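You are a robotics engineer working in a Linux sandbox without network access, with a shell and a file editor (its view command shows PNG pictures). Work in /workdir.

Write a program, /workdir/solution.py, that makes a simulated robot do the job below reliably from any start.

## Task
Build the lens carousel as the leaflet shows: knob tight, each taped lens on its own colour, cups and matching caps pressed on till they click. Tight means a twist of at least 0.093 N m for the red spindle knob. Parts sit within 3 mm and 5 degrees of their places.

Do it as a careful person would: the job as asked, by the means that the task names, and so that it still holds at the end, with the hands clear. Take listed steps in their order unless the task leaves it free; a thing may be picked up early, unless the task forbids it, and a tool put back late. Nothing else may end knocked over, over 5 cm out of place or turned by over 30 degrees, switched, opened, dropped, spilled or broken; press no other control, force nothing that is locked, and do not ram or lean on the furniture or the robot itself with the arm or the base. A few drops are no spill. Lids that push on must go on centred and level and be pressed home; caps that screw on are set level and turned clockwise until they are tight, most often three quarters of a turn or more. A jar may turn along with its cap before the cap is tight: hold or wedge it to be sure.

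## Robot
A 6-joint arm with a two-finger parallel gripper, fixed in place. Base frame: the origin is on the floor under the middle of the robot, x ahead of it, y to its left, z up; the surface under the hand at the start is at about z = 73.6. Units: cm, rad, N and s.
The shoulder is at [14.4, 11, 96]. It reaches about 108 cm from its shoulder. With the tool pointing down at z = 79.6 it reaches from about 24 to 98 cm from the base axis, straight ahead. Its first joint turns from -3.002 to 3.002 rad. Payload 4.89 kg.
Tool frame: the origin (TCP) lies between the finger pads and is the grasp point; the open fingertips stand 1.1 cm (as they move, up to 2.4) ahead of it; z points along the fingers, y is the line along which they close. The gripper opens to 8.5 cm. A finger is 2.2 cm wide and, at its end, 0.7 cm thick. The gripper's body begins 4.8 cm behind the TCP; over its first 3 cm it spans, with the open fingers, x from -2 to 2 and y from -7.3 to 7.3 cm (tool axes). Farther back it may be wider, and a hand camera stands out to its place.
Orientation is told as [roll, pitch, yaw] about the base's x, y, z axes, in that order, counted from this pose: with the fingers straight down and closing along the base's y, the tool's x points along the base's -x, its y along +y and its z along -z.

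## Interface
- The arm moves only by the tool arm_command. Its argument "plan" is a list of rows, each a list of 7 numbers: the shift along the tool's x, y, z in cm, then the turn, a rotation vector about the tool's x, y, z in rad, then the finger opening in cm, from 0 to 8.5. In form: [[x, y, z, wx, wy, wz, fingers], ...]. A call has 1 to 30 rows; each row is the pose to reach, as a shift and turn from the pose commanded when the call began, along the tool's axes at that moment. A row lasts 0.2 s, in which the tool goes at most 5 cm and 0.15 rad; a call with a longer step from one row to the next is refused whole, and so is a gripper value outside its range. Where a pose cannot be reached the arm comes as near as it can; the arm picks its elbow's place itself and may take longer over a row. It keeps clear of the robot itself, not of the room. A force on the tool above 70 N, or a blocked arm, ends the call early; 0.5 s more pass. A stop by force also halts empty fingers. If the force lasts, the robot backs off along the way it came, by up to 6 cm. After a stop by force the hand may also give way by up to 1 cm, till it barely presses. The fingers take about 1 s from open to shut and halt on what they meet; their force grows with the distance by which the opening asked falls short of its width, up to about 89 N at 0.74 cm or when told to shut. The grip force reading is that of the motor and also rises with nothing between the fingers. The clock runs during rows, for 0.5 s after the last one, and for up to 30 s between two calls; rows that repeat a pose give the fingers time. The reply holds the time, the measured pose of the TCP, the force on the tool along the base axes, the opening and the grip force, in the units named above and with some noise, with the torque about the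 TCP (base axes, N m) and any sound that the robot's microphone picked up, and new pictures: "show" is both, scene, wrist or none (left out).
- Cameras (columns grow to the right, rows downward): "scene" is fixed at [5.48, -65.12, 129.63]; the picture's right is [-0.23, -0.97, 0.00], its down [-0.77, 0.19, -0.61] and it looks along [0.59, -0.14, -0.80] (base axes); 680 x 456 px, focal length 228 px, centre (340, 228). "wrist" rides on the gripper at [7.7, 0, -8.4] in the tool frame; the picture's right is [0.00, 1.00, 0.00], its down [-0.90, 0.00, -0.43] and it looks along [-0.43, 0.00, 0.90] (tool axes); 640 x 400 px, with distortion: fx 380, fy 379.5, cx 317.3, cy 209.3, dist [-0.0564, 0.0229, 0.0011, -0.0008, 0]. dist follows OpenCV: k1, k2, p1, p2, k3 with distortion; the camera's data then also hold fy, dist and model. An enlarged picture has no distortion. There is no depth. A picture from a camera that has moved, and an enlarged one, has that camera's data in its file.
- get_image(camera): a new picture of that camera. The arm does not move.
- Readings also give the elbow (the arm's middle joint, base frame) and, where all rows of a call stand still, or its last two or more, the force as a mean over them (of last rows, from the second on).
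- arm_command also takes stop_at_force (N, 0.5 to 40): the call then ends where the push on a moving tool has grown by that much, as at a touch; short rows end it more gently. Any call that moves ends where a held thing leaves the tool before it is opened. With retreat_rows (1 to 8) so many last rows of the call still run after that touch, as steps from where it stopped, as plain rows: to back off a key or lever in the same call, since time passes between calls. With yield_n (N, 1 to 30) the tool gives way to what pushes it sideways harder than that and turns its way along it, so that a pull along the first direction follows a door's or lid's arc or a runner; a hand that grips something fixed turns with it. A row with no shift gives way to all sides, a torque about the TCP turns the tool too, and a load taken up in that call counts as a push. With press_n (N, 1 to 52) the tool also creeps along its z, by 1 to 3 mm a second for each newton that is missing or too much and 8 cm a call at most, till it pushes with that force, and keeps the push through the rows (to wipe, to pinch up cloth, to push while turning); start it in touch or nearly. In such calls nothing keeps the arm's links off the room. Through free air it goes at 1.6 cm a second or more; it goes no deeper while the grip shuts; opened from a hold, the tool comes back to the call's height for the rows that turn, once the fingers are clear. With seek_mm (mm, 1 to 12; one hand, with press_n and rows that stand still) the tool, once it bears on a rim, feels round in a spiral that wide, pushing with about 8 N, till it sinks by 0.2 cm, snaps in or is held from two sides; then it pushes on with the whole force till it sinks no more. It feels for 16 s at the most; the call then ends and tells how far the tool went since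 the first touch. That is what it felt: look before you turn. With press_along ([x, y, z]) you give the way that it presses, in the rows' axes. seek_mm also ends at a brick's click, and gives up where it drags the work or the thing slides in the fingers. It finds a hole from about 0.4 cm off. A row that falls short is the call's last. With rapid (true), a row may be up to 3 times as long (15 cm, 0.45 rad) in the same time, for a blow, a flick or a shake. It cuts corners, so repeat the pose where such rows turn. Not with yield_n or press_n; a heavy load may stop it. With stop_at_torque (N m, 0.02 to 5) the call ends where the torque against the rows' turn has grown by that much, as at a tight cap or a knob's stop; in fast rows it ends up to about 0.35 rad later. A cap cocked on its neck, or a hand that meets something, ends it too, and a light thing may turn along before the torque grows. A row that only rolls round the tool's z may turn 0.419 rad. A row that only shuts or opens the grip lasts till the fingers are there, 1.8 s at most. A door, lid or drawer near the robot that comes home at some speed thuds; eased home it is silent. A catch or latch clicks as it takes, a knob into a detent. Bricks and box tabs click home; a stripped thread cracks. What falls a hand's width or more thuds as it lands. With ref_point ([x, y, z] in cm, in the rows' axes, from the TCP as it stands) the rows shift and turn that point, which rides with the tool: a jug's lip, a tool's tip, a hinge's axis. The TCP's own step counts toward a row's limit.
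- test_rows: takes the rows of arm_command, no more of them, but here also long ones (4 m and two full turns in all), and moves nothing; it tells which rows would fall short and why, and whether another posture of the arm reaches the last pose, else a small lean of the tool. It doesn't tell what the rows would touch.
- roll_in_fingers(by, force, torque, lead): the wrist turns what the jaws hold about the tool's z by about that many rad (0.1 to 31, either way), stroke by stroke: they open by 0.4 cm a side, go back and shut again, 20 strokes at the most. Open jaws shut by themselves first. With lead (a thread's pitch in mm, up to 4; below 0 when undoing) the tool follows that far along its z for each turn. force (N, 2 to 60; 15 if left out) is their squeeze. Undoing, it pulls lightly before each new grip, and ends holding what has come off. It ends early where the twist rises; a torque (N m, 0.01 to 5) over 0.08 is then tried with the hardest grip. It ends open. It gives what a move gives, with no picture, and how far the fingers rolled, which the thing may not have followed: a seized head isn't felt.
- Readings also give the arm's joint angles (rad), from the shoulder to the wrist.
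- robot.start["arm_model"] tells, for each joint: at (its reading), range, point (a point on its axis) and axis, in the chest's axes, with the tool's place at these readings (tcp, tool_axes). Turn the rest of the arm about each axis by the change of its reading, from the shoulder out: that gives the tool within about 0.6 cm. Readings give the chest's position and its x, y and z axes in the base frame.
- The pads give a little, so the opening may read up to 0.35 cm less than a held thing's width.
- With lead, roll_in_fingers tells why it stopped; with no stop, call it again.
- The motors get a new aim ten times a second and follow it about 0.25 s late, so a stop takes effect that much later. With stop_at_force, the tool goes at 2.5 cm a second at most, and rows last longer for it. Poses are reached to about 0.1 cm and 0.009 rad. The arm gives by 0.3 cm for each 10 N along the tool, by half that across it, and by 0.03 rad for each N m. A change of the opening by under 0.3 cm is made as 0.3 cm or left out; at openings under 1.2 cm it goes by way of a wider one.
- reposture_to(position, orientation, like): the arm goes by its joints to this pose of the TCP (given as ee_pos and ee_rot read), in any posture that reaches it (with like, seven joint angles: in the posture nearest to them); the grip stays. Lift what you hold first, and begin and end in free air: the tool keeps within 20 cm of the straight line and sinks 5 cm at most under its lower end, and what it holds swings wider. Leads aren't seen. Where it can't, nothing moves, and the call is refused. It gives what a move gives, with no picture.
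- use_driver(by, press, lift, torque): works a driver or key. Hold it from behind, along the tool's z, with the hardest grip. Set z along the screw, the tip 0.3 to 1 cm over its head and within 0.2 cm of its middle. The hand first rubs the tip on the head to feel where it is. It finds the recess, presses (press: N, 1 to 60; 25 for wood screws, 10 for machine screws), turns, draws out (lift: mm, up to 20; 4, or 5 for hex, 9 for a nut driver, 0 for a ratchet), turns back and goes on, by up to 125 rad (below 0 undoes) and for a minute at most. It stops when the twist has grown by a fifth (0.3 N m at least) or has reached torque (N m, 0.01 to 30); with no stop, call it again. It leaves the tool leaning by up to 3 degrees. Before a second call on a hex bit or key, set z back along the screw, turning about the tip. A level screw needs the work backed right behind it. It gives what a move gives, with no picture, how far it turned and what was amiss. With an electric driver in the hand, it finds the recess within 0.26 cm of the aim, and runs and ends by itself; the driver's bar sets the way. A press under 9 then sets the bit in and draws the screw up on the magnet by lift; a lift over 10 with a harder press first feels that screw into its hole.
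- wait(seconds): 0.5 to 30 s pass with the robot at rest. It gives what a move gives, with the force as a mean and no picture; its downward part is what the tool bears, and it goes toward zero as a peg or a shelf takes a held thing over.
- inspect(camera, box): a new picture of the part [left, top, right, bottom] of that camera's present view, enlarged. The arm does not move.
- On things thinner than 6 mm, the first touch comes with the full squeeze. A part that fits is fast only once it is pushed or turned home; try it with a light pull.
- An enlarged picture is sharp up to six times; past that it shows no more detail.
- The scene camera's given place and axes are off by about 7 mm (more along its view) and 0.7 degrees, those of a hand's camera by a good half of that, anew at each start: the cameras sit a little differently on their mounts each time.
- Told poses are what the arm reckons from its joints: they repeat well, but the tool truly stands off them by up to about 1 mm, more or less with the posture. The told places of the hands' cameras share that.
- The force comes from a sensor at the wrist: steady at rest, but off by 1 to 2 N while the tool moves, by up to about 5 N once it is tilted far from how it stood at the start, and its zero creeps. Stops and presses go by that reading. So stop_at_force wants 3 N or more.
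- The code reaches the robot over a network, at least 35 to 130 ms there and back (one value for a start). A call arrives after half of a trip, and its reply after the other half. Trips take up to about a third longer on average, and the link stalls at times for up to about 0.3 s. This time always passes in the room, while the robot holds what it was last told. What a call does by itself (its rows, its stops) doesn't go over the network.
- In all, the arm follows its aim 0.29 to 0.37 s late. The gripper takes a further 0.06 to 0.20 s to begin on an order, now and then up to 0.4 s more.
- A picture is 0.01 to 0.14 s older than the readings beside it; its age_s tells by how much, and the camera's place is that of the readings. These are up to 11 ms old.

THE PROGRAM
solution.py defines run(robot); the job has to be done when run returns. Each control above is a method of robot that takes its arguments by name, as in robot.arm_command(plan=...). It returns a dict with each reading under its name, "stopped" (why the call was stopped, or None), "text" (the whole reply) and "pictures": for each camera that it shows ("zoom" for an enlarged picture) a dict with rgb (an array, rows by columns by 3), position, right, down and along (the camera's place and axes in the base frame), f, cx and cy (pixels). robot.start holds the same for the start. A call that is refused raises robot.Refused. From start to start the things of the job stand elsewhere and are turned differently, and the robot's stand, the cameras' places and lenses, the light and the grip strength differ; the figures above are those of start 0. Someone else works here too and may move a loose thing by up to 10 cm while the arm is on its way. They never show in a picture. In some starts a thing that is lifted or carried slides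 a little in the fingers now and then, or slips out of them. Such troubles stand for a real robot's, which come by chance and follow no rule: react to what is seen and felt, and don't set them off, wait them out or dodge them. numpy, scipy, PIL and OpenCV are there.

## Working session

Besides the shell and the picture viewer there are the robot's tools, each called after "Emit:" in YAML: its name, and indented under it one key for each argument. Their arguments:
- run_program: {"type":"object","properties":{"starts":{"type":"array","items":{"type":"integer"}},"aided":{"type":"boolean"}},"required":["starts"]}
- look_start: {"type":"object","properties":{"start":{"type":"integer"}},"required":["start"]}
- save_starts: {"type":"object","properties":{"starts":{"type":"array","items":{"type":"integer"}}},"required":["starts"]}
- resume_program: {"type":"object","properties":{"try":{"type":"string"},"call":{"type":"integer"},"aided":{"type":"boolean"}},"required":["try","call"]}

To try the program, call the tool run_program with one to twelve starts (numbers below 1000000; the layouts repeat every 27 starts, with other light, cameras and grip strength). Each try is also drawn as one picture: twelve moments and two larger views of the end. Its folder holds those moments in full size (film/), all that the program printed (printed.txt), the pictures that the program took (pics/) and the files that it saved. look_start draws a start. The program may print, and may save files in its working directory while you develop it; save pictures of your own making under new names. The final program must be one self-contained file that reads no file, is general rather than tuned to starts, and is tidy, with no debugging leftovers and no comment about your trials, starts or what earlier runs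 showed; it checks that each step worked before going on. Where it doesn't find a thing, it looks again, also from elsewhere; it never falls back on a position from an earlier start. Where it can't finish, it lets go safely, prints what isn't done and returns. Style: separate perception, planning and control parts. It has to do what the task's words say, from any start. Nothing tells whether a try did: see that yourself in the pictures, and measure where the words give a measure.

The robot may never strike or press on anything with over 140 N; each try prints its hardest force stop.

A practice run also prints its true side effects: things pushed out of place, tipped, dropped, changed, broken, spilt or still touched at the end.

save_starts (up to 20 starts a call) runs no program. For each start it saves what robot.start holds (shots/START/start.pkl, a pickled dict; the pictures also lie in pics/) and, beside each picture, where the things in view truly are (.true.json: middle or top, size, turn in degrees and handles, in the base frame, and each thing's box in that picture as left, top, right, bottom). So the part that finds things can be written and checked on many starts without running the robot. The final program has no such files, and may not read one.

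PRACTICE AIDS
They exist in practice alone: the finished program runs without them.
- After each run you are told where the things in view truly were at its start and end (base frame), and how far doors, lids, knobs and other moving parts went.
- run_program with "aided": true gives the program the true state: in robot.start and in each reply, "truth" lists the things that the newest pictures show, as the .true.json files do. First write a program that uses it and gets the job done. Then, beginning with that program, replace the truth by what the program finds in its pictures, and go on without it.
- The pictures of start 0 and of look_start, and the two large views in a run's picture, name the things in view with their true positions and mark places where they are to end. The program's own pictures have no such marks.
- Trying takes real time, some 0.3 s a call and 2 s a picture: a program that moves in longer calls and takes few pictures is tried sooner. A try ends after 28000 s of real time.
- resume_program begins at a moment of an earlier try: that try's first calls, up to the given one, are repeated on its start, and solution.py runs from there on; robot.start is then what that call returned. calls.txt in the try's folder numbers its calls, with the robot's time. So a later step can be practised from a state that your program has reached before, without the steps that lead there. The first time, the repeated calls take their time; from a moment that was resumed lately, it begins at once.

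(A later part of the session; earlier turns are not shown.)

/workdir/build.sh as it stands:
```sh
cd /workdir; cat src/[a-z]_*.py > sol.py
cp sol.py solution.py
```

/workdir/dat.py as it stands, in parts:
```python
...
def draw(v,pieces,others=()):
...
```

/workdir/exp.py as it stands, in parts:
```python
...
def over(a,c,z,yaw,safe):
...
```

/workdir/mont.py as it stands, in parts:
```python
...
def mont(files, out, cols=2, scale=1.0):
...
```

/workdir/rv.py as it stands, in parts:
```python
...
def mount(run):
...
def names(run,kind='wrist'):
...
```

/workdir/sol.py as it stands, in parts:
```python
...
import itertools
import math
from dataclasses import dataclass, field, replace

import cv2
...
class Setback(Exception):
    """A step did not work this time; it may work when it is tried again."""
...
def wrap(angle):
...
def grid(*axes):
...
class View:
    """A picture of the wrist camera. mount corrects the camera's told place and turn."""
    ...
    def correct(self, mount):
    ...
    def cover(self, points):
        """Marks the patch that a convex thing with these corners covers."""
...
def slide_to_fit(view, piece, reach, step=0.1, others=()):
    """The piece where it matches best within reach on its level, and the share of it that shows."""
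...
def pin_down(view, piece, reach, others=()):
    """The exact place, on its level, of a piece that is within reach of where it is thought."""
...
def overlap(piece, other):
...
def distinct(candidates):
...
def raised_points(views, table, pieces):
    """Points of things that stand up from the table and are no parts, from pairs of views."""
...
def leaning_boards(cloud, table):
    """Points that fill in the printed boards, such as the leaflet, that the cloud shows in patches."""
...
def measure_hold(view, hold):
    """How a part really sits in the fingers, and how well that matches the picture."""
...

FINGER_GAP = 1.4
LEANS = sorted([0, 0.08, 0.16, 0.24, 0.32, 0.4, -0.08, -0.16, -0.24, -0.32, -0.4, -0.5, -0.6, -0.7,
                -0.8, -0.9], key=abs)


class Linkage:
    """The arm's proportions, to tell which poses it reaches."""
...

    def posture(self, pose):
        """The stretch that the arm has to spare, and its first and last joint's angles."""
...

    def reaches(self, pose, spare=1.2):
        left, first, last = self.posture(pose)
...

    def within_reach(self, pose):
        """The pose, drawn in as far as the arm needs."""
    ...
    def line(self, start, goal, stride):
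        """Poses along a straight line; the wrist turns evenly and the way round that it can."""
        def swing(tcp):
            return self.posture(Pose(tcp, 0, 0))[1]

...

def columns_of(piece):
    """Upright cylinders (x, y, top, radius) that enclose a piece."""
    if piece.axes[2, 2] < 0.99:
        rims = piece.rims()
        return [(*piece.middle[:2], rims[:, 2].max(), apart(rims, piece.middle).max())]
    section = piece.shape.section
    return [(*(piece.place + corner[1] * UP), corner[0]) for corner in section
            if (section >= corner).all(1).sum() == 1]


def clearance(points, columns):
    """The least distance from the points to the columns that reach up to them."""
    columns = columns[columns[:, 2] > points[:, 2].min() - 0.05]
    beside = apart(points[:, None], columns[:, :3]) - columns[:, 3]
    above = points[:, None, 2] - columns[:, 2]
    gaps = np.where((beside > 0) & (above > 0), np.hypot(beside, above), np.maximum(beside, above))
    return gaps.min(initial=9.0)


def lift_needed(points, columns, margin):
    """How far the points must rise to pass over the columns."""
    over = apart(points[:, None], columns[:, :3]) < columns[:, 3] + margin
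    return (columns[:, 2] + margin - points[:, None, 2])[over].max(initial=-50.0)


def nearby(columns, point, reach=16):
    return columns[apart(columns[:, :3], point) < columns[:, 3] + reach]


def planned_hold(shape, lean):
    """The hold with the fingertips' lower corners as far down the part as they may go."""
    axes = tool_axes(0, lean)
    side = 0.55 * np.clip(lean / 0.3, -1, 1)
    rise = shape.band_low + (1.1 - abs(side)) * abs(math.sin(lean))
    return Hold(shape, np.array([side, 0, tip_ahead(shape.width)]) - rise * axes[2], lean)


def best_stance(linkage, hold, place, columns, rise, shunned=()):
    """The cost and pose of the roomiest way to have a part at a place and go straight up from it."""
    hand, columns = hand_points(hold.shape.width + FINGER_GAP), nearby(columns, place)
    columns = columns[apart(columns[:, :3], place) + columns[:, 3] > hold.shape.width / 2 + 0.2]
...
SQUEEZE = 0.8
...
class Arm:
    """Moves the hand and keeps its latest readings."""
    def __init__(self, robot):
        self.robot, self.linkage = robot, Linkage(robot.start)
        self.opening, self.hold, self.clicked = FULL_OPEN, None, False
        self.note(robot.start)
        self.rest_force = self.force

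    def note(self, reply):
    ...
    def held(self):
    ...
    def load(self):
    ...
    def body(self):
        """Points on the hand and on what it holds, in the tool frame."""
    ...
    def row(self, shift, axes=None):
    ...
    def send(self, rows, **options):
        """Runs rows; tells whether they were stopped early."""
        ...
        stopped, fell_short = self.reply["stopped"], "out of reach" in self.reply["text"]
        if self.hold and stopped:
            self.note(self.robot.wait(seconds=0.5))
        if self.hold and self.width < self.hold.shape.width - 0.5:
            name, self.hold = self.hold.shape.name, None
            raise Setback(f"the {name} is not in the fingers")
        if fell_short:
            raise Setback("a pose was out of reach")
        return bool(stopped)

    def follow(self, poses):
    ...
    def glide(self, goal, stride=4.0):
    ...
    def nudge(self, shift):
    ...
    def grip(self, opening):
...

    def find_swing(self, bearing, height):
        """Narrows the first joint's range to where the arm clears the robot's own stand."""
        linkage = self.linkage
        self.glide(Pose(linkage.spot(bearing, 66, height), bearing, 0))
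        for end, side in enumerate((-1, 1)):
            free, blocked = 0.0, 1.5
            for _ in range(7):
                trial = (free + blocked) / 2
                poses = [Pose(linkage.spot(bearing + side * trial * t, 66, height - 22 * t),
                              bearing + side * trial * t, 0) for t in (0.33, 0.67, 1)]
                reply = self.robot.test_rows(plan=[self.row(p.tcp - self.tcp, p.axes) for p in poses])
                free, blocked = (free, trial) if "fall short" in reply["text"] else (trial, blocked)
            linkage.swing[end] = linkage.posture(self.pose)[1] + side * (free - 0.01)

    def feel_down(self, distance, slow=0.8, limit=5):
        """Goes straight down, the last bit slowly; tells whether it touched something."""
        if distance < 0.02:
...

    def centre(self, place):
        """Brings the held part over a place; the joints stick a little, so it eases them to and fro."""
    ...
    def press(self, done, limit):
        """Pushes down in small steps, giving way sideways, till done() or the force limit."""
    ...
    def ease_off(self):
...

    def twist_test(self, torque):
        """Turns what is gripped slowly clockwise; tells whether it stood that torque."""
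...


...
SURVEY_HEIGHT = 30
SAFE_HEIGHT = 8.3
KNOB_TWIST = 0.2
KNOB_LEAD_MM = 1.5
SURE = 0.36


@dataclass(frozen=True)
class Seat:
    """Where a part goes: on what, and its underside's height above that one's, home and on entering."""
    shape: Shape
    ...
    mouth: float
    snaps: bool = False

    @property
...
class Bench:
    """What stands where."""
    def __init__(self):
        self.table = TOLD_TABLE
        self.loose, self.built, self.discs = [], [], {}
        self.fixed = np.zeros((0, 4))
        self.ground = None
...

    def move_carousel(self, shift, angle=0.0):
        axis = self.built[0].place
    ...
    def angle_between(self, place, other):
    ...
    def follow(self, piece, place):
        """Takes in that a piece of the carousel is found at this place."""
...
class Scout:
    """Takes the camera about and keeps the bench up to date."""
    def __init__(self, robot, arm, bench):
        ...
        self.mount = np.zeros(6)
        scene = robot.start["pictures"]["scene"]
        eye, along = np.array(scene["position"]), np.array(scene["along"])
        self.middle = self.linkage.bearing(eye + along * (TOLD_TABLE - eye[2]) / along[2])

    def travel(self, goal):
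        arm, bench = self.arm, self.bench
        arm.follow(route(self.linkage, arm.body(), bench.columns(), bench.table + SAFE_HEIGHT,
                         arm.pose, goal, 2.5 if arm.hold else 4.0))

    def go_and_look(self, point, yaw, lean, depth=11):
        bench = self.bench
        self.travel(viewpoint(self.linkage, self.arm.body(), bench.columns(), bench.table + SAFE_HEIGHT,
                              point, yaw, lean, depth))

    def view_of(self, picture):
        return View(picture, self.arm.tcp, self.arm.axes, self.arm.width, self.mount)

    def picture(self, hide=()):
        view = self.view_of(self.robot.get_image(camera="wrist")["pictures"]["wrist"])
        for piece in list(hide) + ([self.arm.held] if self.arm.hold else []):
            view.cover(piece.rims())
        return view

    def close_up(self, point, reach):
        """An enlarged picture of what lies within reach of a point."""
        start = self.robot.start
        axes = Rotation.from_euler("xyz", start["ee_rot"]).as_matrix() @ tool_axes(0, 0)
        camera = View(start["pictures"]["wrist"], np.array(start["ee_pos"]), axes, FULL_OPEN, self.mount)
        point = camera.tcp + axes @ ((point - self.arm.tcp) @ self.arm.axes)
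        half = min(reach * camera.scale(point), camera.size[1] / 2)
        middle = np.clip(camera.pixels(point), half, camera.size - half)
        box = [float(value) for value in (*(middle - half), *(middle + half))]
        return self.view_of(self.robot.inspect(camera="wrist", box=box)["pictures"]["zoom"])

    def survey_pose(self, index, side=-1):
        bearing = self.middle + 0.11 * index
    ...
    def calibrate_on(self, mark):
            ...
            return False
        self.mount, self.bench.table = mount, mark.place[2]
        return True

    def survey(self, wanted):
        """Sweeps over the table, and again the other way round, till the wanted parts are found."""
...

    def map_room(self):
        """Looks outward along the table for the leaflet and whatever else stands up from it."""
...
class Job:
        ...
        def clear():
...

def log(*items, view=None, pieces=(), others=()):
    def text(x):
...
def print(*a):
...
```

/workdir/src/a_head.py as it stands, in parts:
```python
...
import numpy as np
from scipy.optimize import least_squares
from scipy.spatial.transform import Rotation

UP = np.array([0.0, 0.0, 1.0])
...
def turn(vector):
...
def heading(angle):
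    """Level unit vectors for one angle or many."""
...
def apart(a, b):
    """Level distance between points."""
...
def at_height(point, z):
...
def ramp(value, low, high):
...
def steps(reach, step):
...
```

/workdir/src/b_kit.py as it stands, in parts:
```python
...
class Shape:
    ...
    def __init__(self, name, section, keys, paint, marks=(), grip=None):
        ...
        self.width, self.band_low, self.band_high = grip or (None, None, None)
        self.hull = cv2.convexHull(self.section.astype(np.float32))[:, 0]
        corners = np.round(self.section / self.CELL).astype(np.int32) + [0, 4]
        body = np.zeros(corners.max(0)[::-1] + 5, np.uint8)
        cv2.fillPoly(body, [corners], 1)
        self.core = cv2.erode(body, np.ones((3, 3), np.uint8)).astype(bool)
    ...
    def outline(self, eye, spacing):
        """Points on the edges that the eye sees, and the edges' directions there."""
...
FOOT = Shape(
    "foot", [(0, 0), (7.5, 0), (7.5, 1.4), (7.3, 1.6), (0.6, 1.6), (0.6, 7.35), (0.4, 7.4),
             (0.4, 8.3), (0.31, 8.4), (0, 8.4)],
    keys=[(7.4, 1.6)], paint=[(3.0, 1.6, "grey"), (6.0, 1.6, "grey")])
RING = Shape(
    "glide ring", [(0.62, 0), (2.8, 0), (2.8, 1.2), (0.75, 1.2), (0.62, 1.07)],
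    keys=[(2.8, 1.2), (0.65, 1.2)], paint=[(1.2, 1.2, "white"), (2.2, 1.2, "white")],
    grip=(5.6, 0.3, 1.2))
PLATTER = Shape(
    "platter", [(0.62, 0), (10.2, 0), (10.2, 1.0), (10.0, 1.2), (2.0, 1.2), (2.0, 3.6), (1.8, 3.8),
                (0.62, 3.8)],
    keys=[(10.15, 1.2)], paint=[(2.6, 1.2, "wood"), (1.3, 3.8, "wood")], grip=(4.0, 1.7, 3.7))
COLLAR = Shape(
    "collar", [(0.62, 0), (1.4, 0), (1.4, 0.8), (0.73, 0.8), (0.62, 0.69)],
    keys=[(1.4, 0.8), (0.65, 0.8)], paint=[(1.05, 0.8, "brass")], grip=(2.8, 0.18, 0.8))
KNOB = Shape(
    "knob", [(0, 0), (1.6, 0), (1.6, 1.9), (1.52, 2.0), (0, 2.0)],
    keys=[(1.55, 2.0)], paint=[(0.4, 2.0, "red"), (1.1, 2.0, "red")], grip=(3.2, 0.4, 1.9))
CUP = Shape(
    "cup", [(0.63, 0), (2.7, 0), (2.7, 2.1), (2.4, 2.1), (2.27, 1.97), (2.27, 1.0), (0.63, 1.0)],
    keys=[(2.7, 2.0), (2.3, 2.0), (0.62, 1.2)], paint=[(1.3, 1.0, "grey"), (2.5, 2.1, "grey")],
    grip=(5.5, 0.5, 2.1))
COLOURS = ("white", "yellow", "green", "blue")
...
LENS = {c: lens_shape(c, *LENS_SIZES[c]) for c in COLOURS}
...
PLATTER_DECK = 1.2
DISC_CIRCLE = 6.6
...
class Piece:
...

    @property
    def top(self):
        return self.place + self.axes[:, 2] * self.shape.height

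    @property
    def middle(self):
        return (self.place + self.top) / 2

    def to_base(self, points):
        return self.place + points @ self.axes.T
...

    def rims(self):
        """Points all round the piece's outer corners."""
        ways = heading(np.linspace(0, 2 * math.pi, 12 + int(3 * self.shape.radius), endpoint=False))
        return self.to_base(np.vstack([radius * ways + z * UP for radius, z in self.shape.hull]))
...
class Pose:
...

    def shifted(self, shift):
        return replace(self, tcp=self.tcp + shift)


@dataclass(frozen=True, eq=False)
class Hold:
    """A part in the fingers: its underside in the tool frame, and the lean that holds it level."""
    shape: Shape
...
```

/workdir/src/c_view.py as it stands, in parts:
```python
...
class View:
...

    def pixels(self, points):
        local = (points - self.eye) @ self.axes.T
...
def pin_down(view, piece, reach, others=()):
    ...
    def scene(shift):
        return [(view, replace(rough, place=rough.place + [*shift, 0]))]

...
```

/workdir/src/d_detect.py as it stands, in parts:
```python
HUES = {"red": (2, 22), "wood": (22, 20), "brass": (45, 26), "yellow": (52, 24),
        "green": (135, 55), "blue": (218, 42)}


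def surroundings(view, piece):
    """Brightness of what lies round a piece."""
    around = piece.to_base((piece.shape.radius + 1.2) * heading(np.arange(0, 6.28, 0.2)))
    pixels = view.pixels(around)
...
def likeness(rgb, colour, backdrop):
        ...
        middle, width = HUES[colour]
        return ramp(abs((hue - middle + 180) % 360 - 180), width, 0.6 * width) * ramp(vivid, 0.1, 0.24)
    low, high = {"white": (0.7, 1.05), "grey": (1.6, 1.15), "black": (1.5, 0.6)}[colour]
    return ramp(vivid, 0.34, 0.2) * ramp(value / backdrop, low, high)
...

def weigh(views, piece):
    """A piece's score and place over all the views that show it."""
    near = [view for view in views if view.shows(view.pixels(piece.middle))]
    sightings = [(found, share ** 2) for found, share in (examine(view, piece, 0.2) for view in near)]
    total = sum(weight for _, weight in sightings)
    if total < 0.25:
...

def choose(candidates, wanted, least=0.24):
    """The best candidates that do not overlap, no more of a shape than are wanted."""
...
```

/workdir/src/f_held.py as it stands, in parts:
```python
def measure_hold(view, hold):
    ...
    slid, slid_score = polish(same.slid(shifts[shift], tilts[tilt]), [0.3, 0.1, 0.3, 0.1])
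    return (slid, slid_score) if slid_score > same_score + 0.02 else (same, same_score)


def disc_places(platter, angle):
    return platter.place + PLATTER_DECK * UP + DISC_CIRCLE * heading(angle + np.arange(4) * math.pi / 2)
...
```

```bash
cd /workdir && cp -r src src_v1 && python3 - <<'EOF'
import re
def sub(path, old, new, count=1):
    s=open(path).read()
    assert old in s, (path, old)
    open(path,'w').write(s.replace(old,new,count))
sub('src/a_head.py','''from scipy.optimize import least_squares
''','''from scipy import fft
from scipy.ndimage import maximum_filter1d, uniform_filter1d
from scipy.optimize import least_squares
from scipy.sparse import coo_matrix, csgraph
from scipy.spatial import KDTree
from scipy.spatial.distance import cdist
''')
sub('src/b_kit.py','''        self.hull = cv2.convexHull(self.section.astype(np.float32))[:, 0]
''','''        hull = cv2.convexHull(self.section.astype(np.float32))[:, 0]
        self.hull = np.vstack([np.linspace(a, b, math.ceil(math.dist(a, b) / 2), endpoint=False)
                               for a, b in zip(hull, np.roll(hull, 1, axis=0))])
''')
sub('src/b_kit.py','''    def rims(self):
        """Points all round the piece's outer corners."""
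''','''    def swung(self, spin):
        """The piece turned about its middle."""
        axes = turn(spin) @ self.axes
        return replace(self, place=self.middle - axes[:, 2] * self.shape.height / 2, axes=axes)

    def rims(self):
        """Points all round the piece's outside."""
''')
sub('src/b_kit.py','''    def to_base(self, points):''','''    def shifted(self, shift):
        return replace(self, place=self.place + shift)

    def stands_on(self, level):
        return self.axes[2, 2] > 0.992 and abs(self.place[2] - level) < 0.4

    def to_base(self, points):''')
sub('src/c_view.py','''replace(rough, place=rough.place + [*shift, 0])''','''rough.shifted([*shift, 0])''')
sub('src/d_detect.py','''        return ramp(abs((hue - middle + 180) % 360 - 180), width, 0.6 * width) * ramp(vivid, 0.1, 0.24)
''','''        off = abs((hue - middle + 180) % 360 - 180)
        washed_out = 0.8 * ramp(rgb[:, :2].min(1) / 255, 0.93, 0.98) * (colour in ("yellow", "brass"))
        return np.maximum(ramp(off, width, 0.6 * width) * ramp(vivid, 0.1, 0.24), washed_out)
''')
s=open('src/f_held.py').read()
s=s[:s.index('def disc_places')]+'''def find_discs(view, platter):
    """The places of the platter's four discs, and how well they match the picture."""
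    angles = np.arange(0, math.pi / 2, 0.015)[:, None] + np.arange(4) * math.pi / 2
    probe = Piece(DISC[COLOURS[0]], platter.place + PLATTER_DECK * UP)
    shifts = DISC_CIRCLE * heading(angles)
    scores = edge_scores(view, probe, shifts.reshape(-1, 3), 0.07)[0].reshape(-1, 4).mean(1)
    return probe.place + shifts[scores.argmax()], scores.max()


def name_discs(views, places, others):
    """The discs by their colours, from a close-up of each; None where these don't tell."""
    suits = []
    for view, place in zip(views, places):
        rgb = paint_samples(view, Piece(DISC[COLOURS[0]], place), 3.08, 0.03, others)
        if rgb is None:
            return None
        suits.append([np.log(np.median(rgb, axis=0) + 12) @ TINTS[colour] for colour in COLOURS])

    def merit(order):
        return sum(suits[disc][colour] for colour, disc in enumerate(order))

    best, second = sorted(itertools.permutations(range(4)), key=merit, reverse=True)[:2]
    log("discs", merit(best), merit(second), view=views[best[1]])
    if merit(best) < merit(second) + 0.04:
        return None
    return {colour: Piece(DISC[colour], places[disc]) for colour, disc in zip(COLOURS, best)}


'''
s=s.replace('''    return (slid, slid_score) if''','''    log("  same/slid", same_score, slid_score, slid.offset - same.offset, slid.lean - same.lean)
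    return (slid, slid_score) if''')
open('src/f_held.py','w').write(s)
sub('src/d_detect.py','''

def surroundings''','''
TINTS = {"white": (0, 0, 0), "yellow": (0.45, 0.35, -0.8), "green": (-0.4, 0.8, -0.4),
         "blue": (-0.7, 0, 0.7)}


def surroundings'''[1:] if False else '''
TINTS = {"white": (0, 0, 0), "yellow": (0.45, 0.35, -0.8), "green": (-0.4, 0.8, -0.4),
         "blue": (-0.7, 0, 0.7)}


def surroundings''')
s=open('src/d_detect.py').read().replace('"blue": (218, 42)}\n\nTINTS','"blue": (218, 42)}\nTINTS'); open('src/d_detect.py','w').write(s)
EOF
cat > src/g_fallen.py <<'EOF'
CHART_CELL = 0.17
CHART_SIZE = 320


def chart(view, level):
    """The picture's edges, laid out so that a thing on a level looks the same size all over.

    Gives their spectrum, and the point on the level for each cell.
    """
    x, y = np.meshgrid(*2 * [(np.arange(CHART_SIZE) - CHART_SIZE / 2) * CHART_CELL])
    height = view.eye[2] - level
    distance = height * np.tan(np.arctan(0.8 * np.hypot(x, y) / height) / 0.8)
    points = at_height(view.eye, level) + distance[..., None] * heading(np.arctan2(y, x))
    pixels = view.pixels(points)
    valid = view.shows(pixels)
    edges = edge_field(sample(view.tones, pixels), 0.9, valid) @ [1, 1j] * valid
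    return fft.fft2(edges.astype(np.complex64)), points


def stencils(shape, tilt, distance):
    """For each way that a shape may be tilted this far: the piece and its outline's spectrum."""
    piece = Piece(shape, -shape.height / 2 * UP).swung(tilt * heading(0))
    points, ways = shape.outline(piece.to_own(distance * UP), 0.3)
    here, ahead = (base[:, :2] @ [1, 1j] / (1 - base[:, 2] / distance)
                   for base in (piece.to_base(points), piece.to_base(points + 0.02 * ways)))
    for spin in np.linspace(0, 2 * math.pi, 1 + int(44 * math.sin(tilt)), endpoint=False):
        cells = np.round(here * np.exp(1j * spin) / CHART_CELL)
        normals = -np.exp(2j * (np.angle(ahead - here) + spin))
        stencil = np.zeros((CHART_SIZE, CHART_SIZE), np.complex64)
        np.add.at(stencil, (cells.imag.astype(int), cells.real.astype(int)), normals / len(cells))
        yield piece.swung(spin * UP), fft.fft2(stencil).conj()


def spot_fallen(view, shape, levels):
    """Likely poses of a shape that lies any way up, with its middle near one of the levels."""
    spectra, points = map(np.array, zip(*(chart(view, level) for level in levels)))
    most = {PLATTER: 1.2, RING: math.pi / 2, COLLAR: math.pi / 2}.get(shape, math.pi)
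    found = []
    for tilt in np.linspace(0, most, 21):
        pieces, votes = [], []
        for piece, stencil in stencils(shape, tilt, view.eye[2] - np.mean(levels)):
            pieces.append(piece)
            votes.append(fft.ifft2(spectra * stencil).real.copy())
        votes = np.array(votes)
        best = votes.max((0, 1))
        rows, cols = np.nonzero(best == cv2.dilate(best, np.ones((13, 13))))
        for peak in np.argsort(-best[rows, cols])[:4]:
            here = votes[:, :, rows[peak], cols[peak]]
            spin, level = np.unravel_index(here.argmax(), here.shape)
            middle = points[level, rows[peak], cols[peak]]
            slant = Rotation.align_vectors([view.eye - middle], [UP])[0].as_rotvec()
            found.append(pieces[spin].swung(slant).shifted(middle))
    return found


def find_range(views, piece, eye):
    """The piece at that distance from the eye which suits all the views."""
    sight = (piece.middle - eye) / np.linalg.norm(piece.middle - eye)
    shifts = steps(4.0, 0.2)[:, None] * sight
    scores, shares = zip(*(edge_scores(view, piece, shifts, 0.15) for view in views))
    scores = np.square(shares) @ scores / (np.square(shares).sum() + 0.5)
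    return replace(piece.shifted(shifts[scores.argmax()]), score=scores.max())


def settle(views, piece, others):
    """The piece shifted and tilted to suit all the views, and scored by them."""
    def scene(change):
        return [(view, piece.swung(piece.axes[:, :2] @ change[3:]).shifted(change[:3]))
                for view in views]

    change = adjust(scene, np.array([0.4, 0.4, 0.8, 0.15, 0.15]), (3.5, 2.5, 1.5), others)
    return weigh(views, scene(change)[0][1], 0.0, others)


def may_rest(piece, table, others):
    """Whether a piece lies on the table or could lie on one of the others."""
    lowest = piece.rims()[:, 2].min()
    props = [other.rims()[:, 2].max() for other in neighbours(piece, others, 1.0)]
    return table - 0.6 < lowest < max(props, default=table) + 0.6


def locate(views, shape, table, others):
    """The best match for a part that may have fallen anywhere; the others are known."""
    for view, other in itertools.product(views, others):
        view.blot(other.to_base(visible_outline(view, other, spacing=0.12)[0]), 0.15)
    best = Piece(shape, np.zeros(3))
    for view in views:
        tops = [other.top[2] for other in others if apart(other.place, view.eye) < 25]
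        levels = np.arange(table + 1.5, max(tops + [table + 2]) + 1, 3.0)
        guesses = [find_range(views, piece, view.eye) for piece in spot_fallen(view, shape, levels)]
        for piece in guesses:
            piece.score *= 0.25 + 0.75 * paint_score(view, piece)
        guesses.sort(key=lambda piece: -piece.score)
        for guess in guesses[:8] + spot(view, [shape], table):
            piece = settle(views, guess, neighbours(guess, others, 5))
            if piece.score > best.score and may_rest(piece, table, others):
                best = piece
        if best.score > 0.45:
            break
    return best


EOF
python3 - <<'EOF'
def sub(path, old, new, count=1):
    s=open(path).read()
    assert old in s, (path, old)
    open(path,'w').write(s.replace(old,new,count))
sub('/workdir/src/c_view.py','''    def pixels(self, points):''','''    def blot(self, points, reach):
        """Marks what lies within reach of these points as covered."""
        for point, (x, y) in zip(points, self.pixels(points)):
            cv2.circle(self.covered, (round(x), round(y)), math.ceil(reach * self.scale(point)), 1, -1)

    def pixels(self, points):''')
sub('/workdir/src/d_detect.py','''def weigh(views, piece):''','''def weigh(views, piece, reach=0.2, others=()):''')
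sub('/workdir/src/d_detect.py','''    sightings = [(found, share ** 2) for found, share in (examine(view, piece, 0.2) for view in near)]
''','''    sightings = [examine(view, piece, reach, others) for view in near]
    sightings = [(found, share ** 2) for found, share in sightings]
''')
sub('/workdir/src/d_detect.py','''def choose(''','''def neighbours(piece, others, gap):
    return [other for other in others if other is not piece
            and apart(other.middle, piece.middle) < piece.shape.radius + other.shape.radius + gap]


def choose(''')
EOF
sh build.sh; python3 - <<'EOF'
from rv import *
run='016_start4'
N=[n for n in names(run) if int(n.split('_')[0])>500][:30]
for n in N:
    v=view(run,n)
    if apart(v.eye,np.array([6.1,-63,0]))<30: print(n,v.tcp.round(1),v.eye.round(1))
import pickle
st=pickle.load(open('shots/0/start.pkl','rb'))
L=Linkage(st); print(vars(L)); print(np.round(st['arm_model']['point'],1),np.round(st['arm_model']['axis'],2))
import scipy; print(scipy.__version__)
EOF
```

```text
527_wrist [ 13.2 -67.5  91.4] [ 14.1 -59.5  99.6]
546_wrist [ 17.5 -60.8 103.8] [ 24.2 -60.  113.1]
548_wrist [ 12.1 -79.6 103.7] [ 18.9 -79.7 113. ]
550_wrist [  3.9 -61.9 103.7] [ 10.7 -62.6 113. ]
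552_wrist [ -5.4 -79.1 103.7] [  1.1 -80.6 113. ]
562_wrist [ 30.8 -57.1 103.7] [ 24.4 -59.4 113. ]
564_wrist [ 29.4 -76.6 103.8] [ 22.8 -78.  113.1]
566_wrist [ 17.6 -61.  103.9] [ 10.9 -61.7 113.2]
568_wrist [ 12.3 -79.9 103.7] [  5.6 -80.  113. ]
570_wrist [  4.1 -62.1 103.7] [ -2.7 -61.2 113. ]
572_wrist [ -5.4 -79.3 103.7] [-11.9 -77.9 113. ]
{'shoulder': array([ 6.010e+00, -1.000e-02,  9.598e+01]), 'span': np.float64(81.70178279668781), 'knuckle': np.float64(10.0029191203918), 'sideways': np.float64(13.402792457517377), 'hand': np.float64(24.19726087920891), 'swing': [-2.96706, 2.96706], 'roll': 2.93433}
[[  6.    0.    0. ]
 [ 14.4  11.    0. ]
 [ 14.4  11.    0. ]
 [  8.1  -0.7  42.4]
 [ 38.1 -23.7  31.9]
 [ 45.8 -13.6  31.9]
 [ 53.7 -19.7  21.9]] [[ 0.    0.    1.  ]
 [ 0.61  0.79  0.  ]
 [ 0.    0.    0.  ]
 [ 0.61  0.79  0.  ]
 [-0.61 -0.79  0.  ]
 [-0.79  0.61 -0.  ]
 [ 0.   -0.   -1.  ]]
1.16.1
```

```bash
cd /workdir && cat > t2.py <<'EOF'
from rv import *
from mont import mont
import time
run='016_start4'; T=mount(run)[1]
V=[view(run,n+'_wrist',6.3) for n in ('546','570','566')]
others=[Piece(CAP[c],np.array([*p,T])) for c,p in (('blue',(20.2,-73.7)),('green',(13.9,-48.3)),('yellow',(24.8,-40.2)),('white',(26.4,-54.4)))]+[Piece(LENS['blue'],np.array([35,-46.9,T]))]
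for sh in (LENS['green'],LENS['blue'],LENS['yellow'],CUP,CAP['green'],COLLAR,KNOB,RING,PLATTER):
    t=time.time(); p=locate(V,sh,T,others)
    print(sh.name,round(p.score,2),p.middle.round(2),p.axes[:,2].round(2),round(time.time()-t,1))
    if sh is LENS['green']: mont([draw(v,[p]) for v in V[:2]],'tmp/a.png',2)
EOF
python3 t2.py
```

```text
green-taped lens 0.46 [  6.1  -63.05  76.67] [-1.    0.07 -0.01] 2.4
blue-taped lens 0.13 [ 25.95 -54.82  76.46] [-0.04 -0.1   0.99] 6.1
yellow-taped lens 0.16 [ 18.93 -72.77  76.3 ] [0.02 0.16 0.99] 6.2
cup 0.36 [ -8.53 -46.16  76.44] [0.81 0.57 0.14] 4.8
green-dotted cap 0.26 [  8.04 -63.23  77.02] [-0.95  0.07 -0.3 ] 4.3
collar 0.27 [ 40.74 -89.89  74.04] [0.28 0.   0.96] 3.8
knob 0.29 [ 12.7  -89.34  75.42] [ 0.7  -0.62  0.35] 3.7
glide ring 0.2 [  9.52 -43.55  76.35] [ 0.61 -0.77 -0.16] 4.3
platter 0.0 [0.  0.  1.9] [0. 0. 1.] 5.3
```

View /workdir/tmp/a.png

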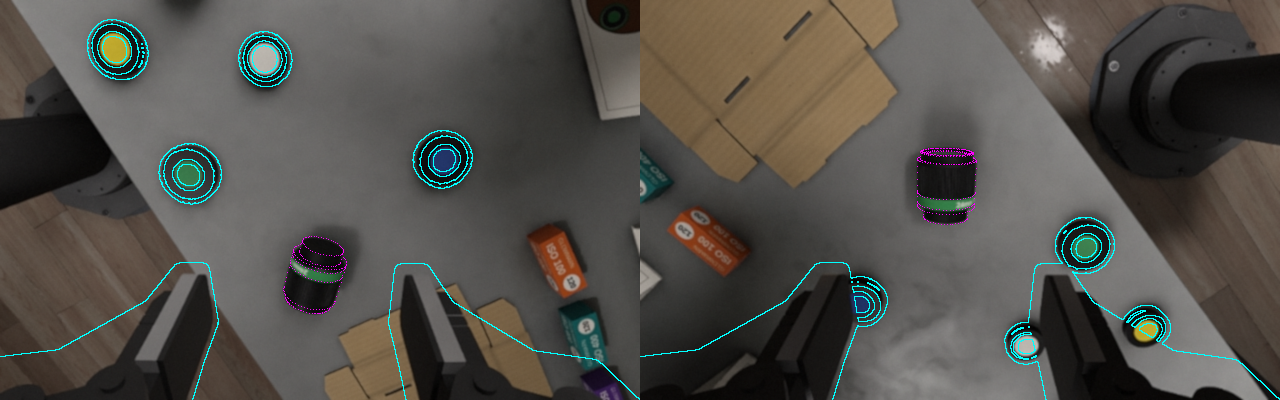

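```bash
cd /workdir && python3 - <<'EOF'
s=open('src/m_plan.py').read()
head=s[:s.index('def columns_of')]
head=head.replace('''FINGER_GAP = 1.4
''','''FINGER_GAP = 1.4
LEAN_RANGE = -1.05, 0.9
YAWS = np.linspace(-math.pi, math.pi, 40, endpoint=False)
WRIST_HOUSING = 6.0 * np.vstack([-UP, heading(YAWS[::5]), 0.71 * (heading(YAWS[::5]) - UP)])
''')
old=head[head.index('    def posture(self, pose):'):head.index('    def reaches(')]
head=head.replace(old,'''    def joints(self, pose):
        """The first joint's angle, and the middles of the wrist's three joints from the hand back."""
        down = pose.axes[:, 2]
        wrist = pose.tcp - self.hand * down
        first = self.bearing(wrist) - math.asin(min(self.sideways / apart(wrist, self.shoulder), 1))
        across = heading(first + math.pi / 2)
        out = np.cross(down, across)
        knuckle = wrist - self.knuckle * out / np.linalg.norm(out)
        return first, np.array([wrist, knuckle, knuckle - self.sideways * across])

    def posture(self, pose):
        """The stretch that the arm has to spare, and its first and last joint's angles."""
        back, _, down = pose.axes.T
        first, (wrist, knuckle, forearm) = self.joints(pose)
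        out = wrist - knuckle
        spare = self.span - np.linalg.norm(forearm - self.shoulder)
        return spare, first, math.atan2(np.cross(back, out) @ down, -out @ back)

    def points(self, pose, body):
        """Points on the wrist and on a body that is given in the tool frame."""
        wrist = self.joints(pose)[1][:, None] + WRIST_HOUSING
        return np.vstack([pose.tcp + body @ pose.axes.T, *wrist])

    def keep_off(self, pose):
        """Narrows the first joint's range where the arm has met the stand at this pose."""
        first = self.joints(pose)[0]
        for end, side in enumerate((-1, 1)):
            if side * (self.swing[end] - first) < 0.15:
                self.swing[end] = first - side * 0.03

''')
head=head.replace("return self.posture(Pose(tcp, 0, 0))[1]","return self.joints(Pose(tcp, 0, 0))[0]")
rest='''def columns_of(piece):
    """Upright cylinders (x, y, top, radius) that enclose a piece."""
    if piece.axes[2, 2] < 0.999:
        return [(*point, 0.6) for point in piece.rims()]
    section = piece.shape.section
    return [(*(piece.place + corner[1] * UP), corner[0]) for corner in section
            if (section >= corner).all(1).sum() == 1]


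def gaps(points, columns):
    """How far each point is beside, and above, each of the columns near them."""
    reach = columns[:, 3:] + 3
    near = (columns[:, :2] > points[:, :2].min(0) - reach) & (columns[:, :2] < points[:, :2].max(0) + reach)
    columns = columns[near.all(1)]
    return cdist(points[:, :2], columns[:, :2]) - columns[:, 3], points[:, 2:] - columns[:, 2]


def clearance(points, columns):
    """The least distance from the points to the columns that reach up to them."""
    beside, above = gaps(points, columns[columns[:, 2] > points[:, 2].min() - 0.05])
    corner = (beside > 0) & (above > 0)
    return np.where(corner, np.hypot(beside, above), np.maximum(beside, above)).min(initial=9.0)


def lift_needed(points, columns, floor, margin=1.1):
    """How far the points must rise to pass over the columns and the floor."""
    beside, above = gaps(points, columns)
    return (margin - above)[beside < margin].max(initial=floor - points[:, 2].min())


def outside(points, ground):
    """How far each point lies outside the part of the table that the ground's points span."""
    hull = cv2.convexHull(ground[:, :2].astype(np.float32))
    return np.array([max(-cv2.pointPolygonTest(hull, (float(x), float(y)), True), 0) for x, y, _ in points])


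def cheapest(options):
    """Of options that each begin with their cost, the best; None where none will do."""
    return min((option for option in options if option[0] < math.inf), key=lambda o: o[0], default=None)


class Planner:
    """Chooses holds and poses among the columns. Yaws that have failed are shunned."""

    def __init__(self, linkage, table, columns, shunned):
        self.linkage, self.table, self.columns, self.shunned = linkage, table, columns, shunned

    def cost(self, pose, hand, rise, columns):
        """How awkward it is to have the hand at a pose and go straight up from it."""
        linkage = self.linkage
        if not (linkage.reaches(pose) and linkage.reaches(pose.shifted(rise * UP), 0.6)):
            return math.inf
        points = linkage.points(pose, hand)
        room = clearance(points, columns)
        if room < -0.3 or points[:, 2].min() < self.table + 0.12:
            return math.inf
        spare, _, last = linkage.posture(pose)
        return (2 * max(1.6 - room, 0) ** 2 + 4 * (room < 0.1) + 0.1 * abs(last) + 0.3 * max(3 - spare, 0)
                + sum(1.5 for yaw in self.shunned if abs(wrap(pose.yaw - yaw)) < 0.5))

    def stance(self, hold, place, rise):
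        """The cost and pose of the roomiest way to have a part stand at a place."""
        hand, columns = hand_points(hold.shape.width + FINGER_GAP), self.columns
        columns = columns[apart(columns[:, :3], place) + columns[:, 3] > hold.shape.width / 2 + 0.2]
        poses = [hold.pose(place, yaw) for yaw in self.linkage.bearing(place) + YAWS]
        return cheapest((self.cost(pose, hand, rise, columns), pose) for pose in poses) or (math.inf, None)

    def least_lean(self, shape, place, rise):
        return next((abs(lean) for lean in LEANS if self.stance(planned_hold(shape, lean), place, rise)[1]), 0.0)

    def grasp(self, piece, goal=None, rise=0, most_lean=1.0):
        """The hold and pose in which to take a standing part so that it can be set at the goal."""
        best = math.inf, None
        for lean in LEANS:
            penalty = 4 * abs(lean)
            if penalty > best[0] or abs(lean) > most_lean:
                break
            hold = planned_hold(piece.shape, lean)
            cost, pose = self.stance(hold, piece.place, 7)
            if goal is not None and cost + penalty < best[0]:
                cost += self.stance(hold, goal, rise)[0]
            if cost + penalty < best[0]:
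                best = cost + penalty, (hold, pose)
        return best[1]

    def rescue(self, piece):
        """The hold and pose in which to take a fallen part so that it can be turned most upright."""
        shape, axis = piece.shape, piece.axes[:, 2]
        hand = np.vstack([hand_points(shape.width + FINGER_GAP), hand_points(shape.width)])
        band = piece.to_base((shape.band_low + shape.band_high) / 2 * UP)
        options = []
        for yaw in math.atan2(axis[1], axis[0]) + YAWS:
            skew = abs(axis @ heading(yaw + math.pi / 2))
            for lean in np.linspace(*LEAN_RANGE, 27) if skew < 0.1 else ():
                axes, level = tool_axes(yaw, lean), wrap(lean + math.atan2(axis @ heading(yaw), axis[2]))
                tilts = resting_tilts(level)
                if not tilts or shape is PLATTER and not -0.7 < level < 0.4:
                    continue
                for depth in (1.0, 0.7, 0.45, 0.25, 0.1):
                    tcp = band - axes @ [0.7 * math.sin(lean), 0, tip_ahead(shape.width) - depth]
                    hold, pose = Hold(shape, (piece.place - tcp) @ axes, level), Pose(tcp, yaw, lean)
                    cost = self.cost(pose, hand, 7, self.columns)
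                    if cost < math.inf:
                        cost += 8 * abs(tilts[0]) + 2 * level ** 2 + lean ** 2 + 10 * skew - depth
                        options.append((cost, hold, pose))
                        break
        best = cheapest(options)
        return best and best[1:]

    def rest(self, hold, spots):
        """The pose in which to lay a held part on the table: upright if it can be, else on its side."""
        hand, options = hand_points(hold.shape.width + FINGER_GAP), []
        for tilt, yaw in itertools.product(resting_tilts(hold.lean), YAWS[::2]):
            lean = wrap(hold.lean + tilt)
            axes = tool_axes(yaw, lean)
            piece = hold.piece(np.zeros(3), axes)
            lowest = piece.rims()[:, 2].min()
            fall = max(lowest - (hand @ axes[2]).min() + 0.15, 0)
            for rank, spot in enumerate(spots if fall < 1.0 else ()):
                pose = Pose(spot - at_height(piece.middle, lowest - fall), yaw, lean)
                outward = piece.axes[:, 2] @ heading(self.linkage.bearing(spot))
                cost = self.cost(pose, hand, 4, self.columns) + 8 * abs(tilt) + 2 * outward + 0.1 * rank
                options.append((cost, pose))
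        best = cheapest(options)
        return best and best[1]

    def poke(self, shape, spot):
        """The pose in which the shut fingertips bear on a spot of a part."""
        holds = (Hold(shape, np.array([0.45 * np.sign(lean), 0, tip_ahead(0)]), lean) for lean in LEANS)
        return next(filter(None, (self.stance(hold, spot, 4)[1] for hold in holds)), None)

    def free_spots(self, shape, near, ground):
        """Roomy places for a part in easy reach, the best first."""
        spots = grid(*(np.arange(ground[:, k].min(), ground[:, k].max(), 2.5) for k in (0, 1)), [self.table])
        spots = np.vstack([spots[outside(spots, ground) == 0], ground])
        room = gaps(spots, self.columns)[0].min(1) - shape.radius
        distance = apart(spots, self.linkage.shoulder)
        merit = np.minimum(room, 6) - 0.15 * np.maximum(distance - 70, 0) - 0.03 * apart(spots, near)
        order = np.argsort(-merit)
        return spots[order][room[order] > 0.5][:12]


def planned_hold(shape, lean):
    """The hold with the fingertips' lower corners as far down the part as they may go."""
    axes = tool_axes(0, lean)
    side = 0.55 * np.clip(lean / 0.3, -1, 1)
    rise = shape.band_low + (1.1 - abs(side)) * abs(math.sin(lean))
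    return Hold(shape, np.array([side, 0, tip_ahead(shape.width)]) - rise * axes[2], lean)


def resting_tilts(level):
    """The ways up in which the hand can lay down a part that it holds level at this lean."""
    return [tilt for tilt in (0, -math.pi / 2, math.pi / 2)
            if LEAN_RANGE[0] < wrap(level + tilt) < LEAN_RANGE[1]]


def viewpoint(linkage, body, columns, floor, point, yaw, lean):
    """A clear pose from which the camera looks closely at a point."""
    axes = tool_axes(yaw, lean)
    for back in range(11, 36):
        pose = linkage.within_reach(Pose(point - axes @ [3.5, 0, back], yaw, lean))
        if lift_needed(linkage.points(pose, body), columns, floor, 1.2) <= 0:
            return pose
    raise Setback("there is no room to look")


def high_route(linkage, body, columns, floor, start, goal):
    """Poses that lead up, across above everything, and down to the goal."""
    def raised(pose):
        return linkage.within_reach(replace(pose, tcp=at_height(pose.tcp, level)))

    level = max(start.tcp[2], goal.tcp[2])
    for _ in range(2):
        across = [raised(start)] + linkage.line(raised(start), raised(goal), 1.5)
        level += max(0, *(lift_needed(linkage.points(pose, body), columns, floor) for pose in across))
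    corners = [start] + [raised(pose) for pose in (start, goal) if level > pose.tcp[2] + 0.1] + [goal]
    return [pose for here, there in zip(corners, corners[1:])
            for pose in linkage.line(here, there, 4.0) + [there]]


def bare_track(radius, columns, ground, start, goal):
    """A level track for a thing of this radius that keeps over bare table as far as it can."""
    corners = np.vstack([ground, start, goal])
    cells = grid(*(np.arange(corners[:, k].min() - 3, corners[:, k].max() + 3, 1.5) for k in (0, 1)),
                 [ground[0, 2]])
    beside, above = gaps(cells, columns)
    toll = 1 + (ramp(beside - radius, 4.0, 0.5) ** 2 * (3 - above)).max(1) + outside(cells, ground) ** 2 / 4
    tree = KDTree(cells[:, :2])
    a, b = tree.query_pairs(2.2, output_type="ndarray").T
    graph = coo_matrix(((toll[a] + toll[b]) * apart(cells[a], cells[b]), (a, b)), 2 * (len(cells),))
    first, last = tree.query([start[:2], goal[:2]])[1]
    onward = csgraph.dijkstra(graph, directed=False, indices=last, return_predecessors=True)[1]
    path = [first]
    while path[-1] != last:
        path.append(onward[path[-1]])
    track = np.vstack([start, cells[path[1:-1]], goal])
    track[1:-1] = uniform_filter1d(track, 3, axis=0)[1:-1]
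    return track


def low_route(linkage, body, columns, floor, start, goal, track):
    """Poses along a track, no higher than they need be: a part that slips out has not far to fall."""
    turns = [start] + linkage.line(start, replace(goal, tcp=at_height(goal.tcp, start.tcp[2])), 4.0)
    yaws, leans = np.unwrap([pose.yaw for pose in turns]), [pose.lean for pose in turns]
    marks = np.linspace(0, 1, max(len(turns), math.ceil(1.3 * len(track))))
    table = np.column_stack([np.interp(marks, np.linspace(0, 1, len(column)), column)
                             for column in (track[:, 0], track[:, 1], yaws, leans)])
    poses = [linkage.within_reach(Pose(at_height(row, floor + 3), row[2], row[3])) for row in table]
    lifts = maximum_filter1d([lift_needed(linkage.points(pose, body), columns, floor) for pose in poses], 5)
    corners = [start] + [pose.shifted(lift * UP) for pose, lift in zip(poses, lifts)] + [goal]
    route = []
    for here, there in zip(corners, corners[1:]):
        route += linkage.line(here, there, 2.0) + [there] * int(abs(there.tcp[2] - here.tcp[2]) > 1.5)
    return route + [goal]


'''
open('src/m_plan.py','w').write(head+rest)

def sub(path, old, new, count=1):
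    s=open(path).read()
    assert old in s, (path, old)
    open(path,'w').write(s.replace(old,new,count))
P='src/p_control.py'
sub(P,'''        self.opening, self.hold, self.clicked = FULL_OPEN, None, False
''','''        self.opening, self.hold, self.dropped, self.clicked = FULL_OPEN, None, None, False
''')
sub(P,'''        if self.hold and stopped:
''','''        log("  stop:", stopped, self.tcp, self.width, self.reply.get("heard")) if stopped and "asked" not in stopped and "touch" not in stopped else None
        if self.hold and stopped:
''')
sub(P,'''            name, self.hold = self.hold.shape.name, None
            raise Setback(f"the {name} is not in the fingers")
        if fell_short:
''','''            self.dropped, self.hold = self.held, None
            raise Setback(f"the {self.dropped.shape.name} slipped out of the fingers")
        if fell_short:
            self.linkage.keep_off(self.pose)
''')
s=open(P).read()
a=s.index('    def find_swing'); b=s.index('    def feel_down')
s=s[:a]+'''    def find_swing(self, bearing, height):
        """Narrows the first joint's range to where the arm clears the robot's own stand."""
        linkage = self.linkage
        self.glide(Pose(linkage.spot(bearing, 60, height), bearing, 0))
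        for end, side in enumerate((-1, 1)):
            free, blocked = 0.0, 1.5
            for _ in range(7):
                trial = (free + blocked) / 2
                poses = [Pose(linkage.spot(angle, 60, height - 6), angle, 0)
                         for angle in np.linspace(bearing, bearing + side * trial, 8)]
                reply = self.robot.test_rows(plan=[self.row(p.tcp - self.tcp, p.axes) for p in poses])
                free, blocked = (free, trial) if "fall short" in reply["text"] else (trial, blocked)
            linkage.swing[end] = linkage.joints(self.pose)[0] + side * (free - 0.025)
        log("swing", linkage.swing)

'''+s[b:]
a=s.index('    def twist_test')
s=s[:a]+'''    def lift(self, distance):
        """Raises what is gripped; where that is held fast, it goes back and tells so."""
        start = self.pose
        fast = self.send([self.row(rise * UP) for rise in np.linspace(0, distance, 5)[1:]], stop_at_force=10)
        if fast:
            self.glide(start, 0.3)
        return not fast

    def roll(self, angle, lead):
        """Screws what is between the fingers; tells how far they rolled and whether it stuck."""
        self.note(self.robot.roll_in_fingers(by=angle, force=15, torque=0.08, lead=math.copysign(lead, angle)))
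        log("rolled", self.tcp, self.reply["stopped"], self.reply.get("fingers rolled"), self.width)
        return self.reply.get("fingers rolled", 0.0), bool(self.reply["stopped"])

    def twist_test(self, enough):
        """Turns what is gripped slowly clockwise; tells whether it stood enough torque for long."""
        self.nudge(np.zeros(3))
        rest, torques = self.reply["moment"][2], [0.0]
        for _ in range(22):
            self.send([self.row(np.zeros(3), self.axes @ turn(0.04 * UP))] * 3)
            torques.append(self.reply["moment"][2] - rest)
            if torques[-1] > 2 * enough or min(torques[-8:]) > enough:
                log("twist", rest, torques)
                return True
        log("twist", rest, torques)
        return False


'''
open(P,'w').write(s)

s=open('src/t_job.py').read()
head=s[:s.index('    def map_room')]
head=head.replace('''SAFE_HEIGHT = 8.3
KNOB_TWIST = 0.2
KNOB_LEAD_MM = 1.5
''','''SAFE_HEIGHT = 8.3
CARRY_HEIGHT = 1.5
KNOB_TWIST = 0.125
KNOB_LEAD_MM = 1.5
KNOB_TURNS = 5.6
TRIES = 8
''')
head=head.replace('''    """Where a part goes: on what, and its underside's height above that one's, home and on entering."""''','''    """Where a part goes.

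    home and mouth: the height of its underside above the support's, at the end and on entering;
    press_at: for a part that clicks, the height on it where it is pressed.
    """''').replace("    snaps: bool = False\n","    press_at: float = None\n")
head=head.replace('''        self.loose, self.built, self.discs = [], [], {}
''','''        self.loose, self.lost, self.built, self.discs = [], [], [], {}
''')
head=head.replace('''    def move_carousel(''','''    def lose(self, piece):
        self.loose = [other for other in self.loose if other is not piece]
        self.lost.append(piece)

    def fallen(self):
        return [piece for piece in self.loose if not piece.stands_on(self.table)]

    def move_carousel(''')
a=head.index('    def travel('); b=head.index('    def survey_pose')
head=head[:a]+'''    def travel(self, goal):
        arm, bench = self.arm, self.bench
        arm.follow(high_route(self.linkage, arm.body(), bench.columns(), bench.table + SAFE_HEIGHT,
                              arm.pose, goal))

    def go_and_look(self, piece, pose):
        """Takes the camera close to a piece, with the hand turned as in the pose."""
        bench = self.bench
        self.arm.opening = FULL_OPEN
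        self.travel(viewpoint(self.linkage, self.arm.body(), bench.columns(), bench.table + SAFE_HEIGHT,
                              piece.crown, pose.yaw, pose.lean))

    def view_of(self, picture):
        return View(picture, self.arm.tcp, self.arm.axes, self.arm.width, self.mount)

    def picture(self, hide=()):
        view = self.view_of(self.robot.get_image(camera="wrist")["pictures"]["wrist"])
        for piece in hide:
            view.cover(piece.rims())
        return view

    def close_up(self, point, reach):
        """An enlarged picture of what lies within reach of a point."""
        camera = self.first_view
        point = camera.tcp + camera.tool @ ((point - self.arm.tcp) @ self.arm.axes)
        half = min(reach * camera.scale(point), camera.size[1] / 2)
        middle = np.clip(camera.pixels(point), half, camera.size - half)
        box = [float(value) for value in (*(middle - half), *(middle + half))]
        return self.view_of(self.robot.inspect(camera="wrist", box=box)["pictures"]["zoom"])

'''+head[b:]
head=head.replace('''        scene = robot.start["pictures"]["scene"]
''','''        self.first_view = self.view_of(robot.start["pictures"]["wrist"])
        scene = robot.start["pictures"]["scene"]
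''')
head=head.replace('''        self.mount, self.bench.table = mount, mark.place[2]
''','''        self.mount, self.bench.table = mount, mark.place[2]
        self.first_view.correct(mount)
''')
a=head.index('    def survey(')
head=head[:a]
rest='''    def survey(self):
        """Sweeps over the table, and again the other way round, till the whole kit is found."""
        views, candidates, found = [], [], []
        for side, margin in ((-1, 0.4), (1, 1.2)):
            for indices in (range(0, -14, -1), range(1, 14)):
                for pose in (self.survey_pose(index, side) for index in indices):
                    bearings = [self.linkage.bearing(piece.place) for piece in candidates if piece.score > 0.5]
                    bearings.append(self.middle)
                    if not min(bearings) - margin < self.linkage.bearing(pose.tcp) < max(bearings) + margin:
                        break
                    if self.linkage.reaches(pose):
                        self.travel(pose)
                        views.append(self.picture())
                        candidates += spot(views[-1], dict.fromkeys(KIT), self.bench.table)
            found = choose([weigh(views, piece) for piece in distinct(candidates)], KIT)
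            if len(found) == len(KIT) and min(piece.score for piece in found) > SURE:
                break
        log("survey", len(views), [(p.shape.name[:8], p.score) for p in found])
        return found

    def map_room(self):
        """Looks outward along the table for the leaflet and whatever else stands up from it."""
        bench, views = self.bench, []
        bearings = [self.linkage.bearing(place) for place in bench.ground]
        for bearing in np.arange(max(bearings) + 0.1, min(bearings) - 0.1, -0.16):
            pose = Pose(self.linkage.spot(bearing, 64, bench.table + SURVEY_HEIGHT), bearing, 0.6)
            if self.linkage.reaches(pose):
                self.travel(pose)
                views.append(self.picture())
        cloud = raised_points(views, bench.table, bench.loose + bench.built)
        points = np.vstack([cloud, leaning_boards(cloud, bench.table)])
        points = points[np.argsort(-points[:, 2])]
        points = points[np.unique(np.round(points[:, :2]), axis=0, return_index=True)[1]]
        bench.fixed = np.column_stack([points, np.full(len(points), 0.4)])
        log("room", len(cloud), len(points))

    def take_stock(self):
        bench = self.bench
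        found = self.survey()
        if not any(piece.shape is FOOT for piece in found):
            raise Setback("the foot was not found")
        bench.built = [piece for piece in found if piece.shape is FOOT]
        bench.loose = [piece for piece in found if piece.shape is not FOOT]
        bench.ground = np.array([piece.place for piece in found])
        unseen = Counter(KIT) - Counter(piece.shape for piece in found)
        bench.lost = [Piece(shape, bench.ground.mean(0)) for shape in unseen.elements()]
        self.map_room()

    def refresh(self, view):
        """Follows standing parts that have been moved, as far as this view shows them."""
        bench = self.bench
        doubtful = [piece for piece in bench.loose if piece.stands_on(bench.table)
                    and apart(piece.place, view.eye) < 36 and weigh([view], piece).score < 0.25]
        settled = [piece for piece in bench.loose + bench.built if piece not in doubtful]
        shapes = [piece.shape for piece in doubtful]
        fresh = [piece for piece in spot(view, dict.fromkeys(shapes), bench.table)
                 if not any(overlap(piece, other) for other in settled)]
        for piece in choose(fresh, shapes, 0.42):
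            stale = min((old for old in doubtful if old.shape is piece.shape),
                        key=lambda old: apart(old.place, piece.place))
            if 0.3 < apart(stale.place, piece.place) < 14:
                log("moved", stale.shape.name, stale.place, piece.place, piece.score)
                stale.place = piece.place
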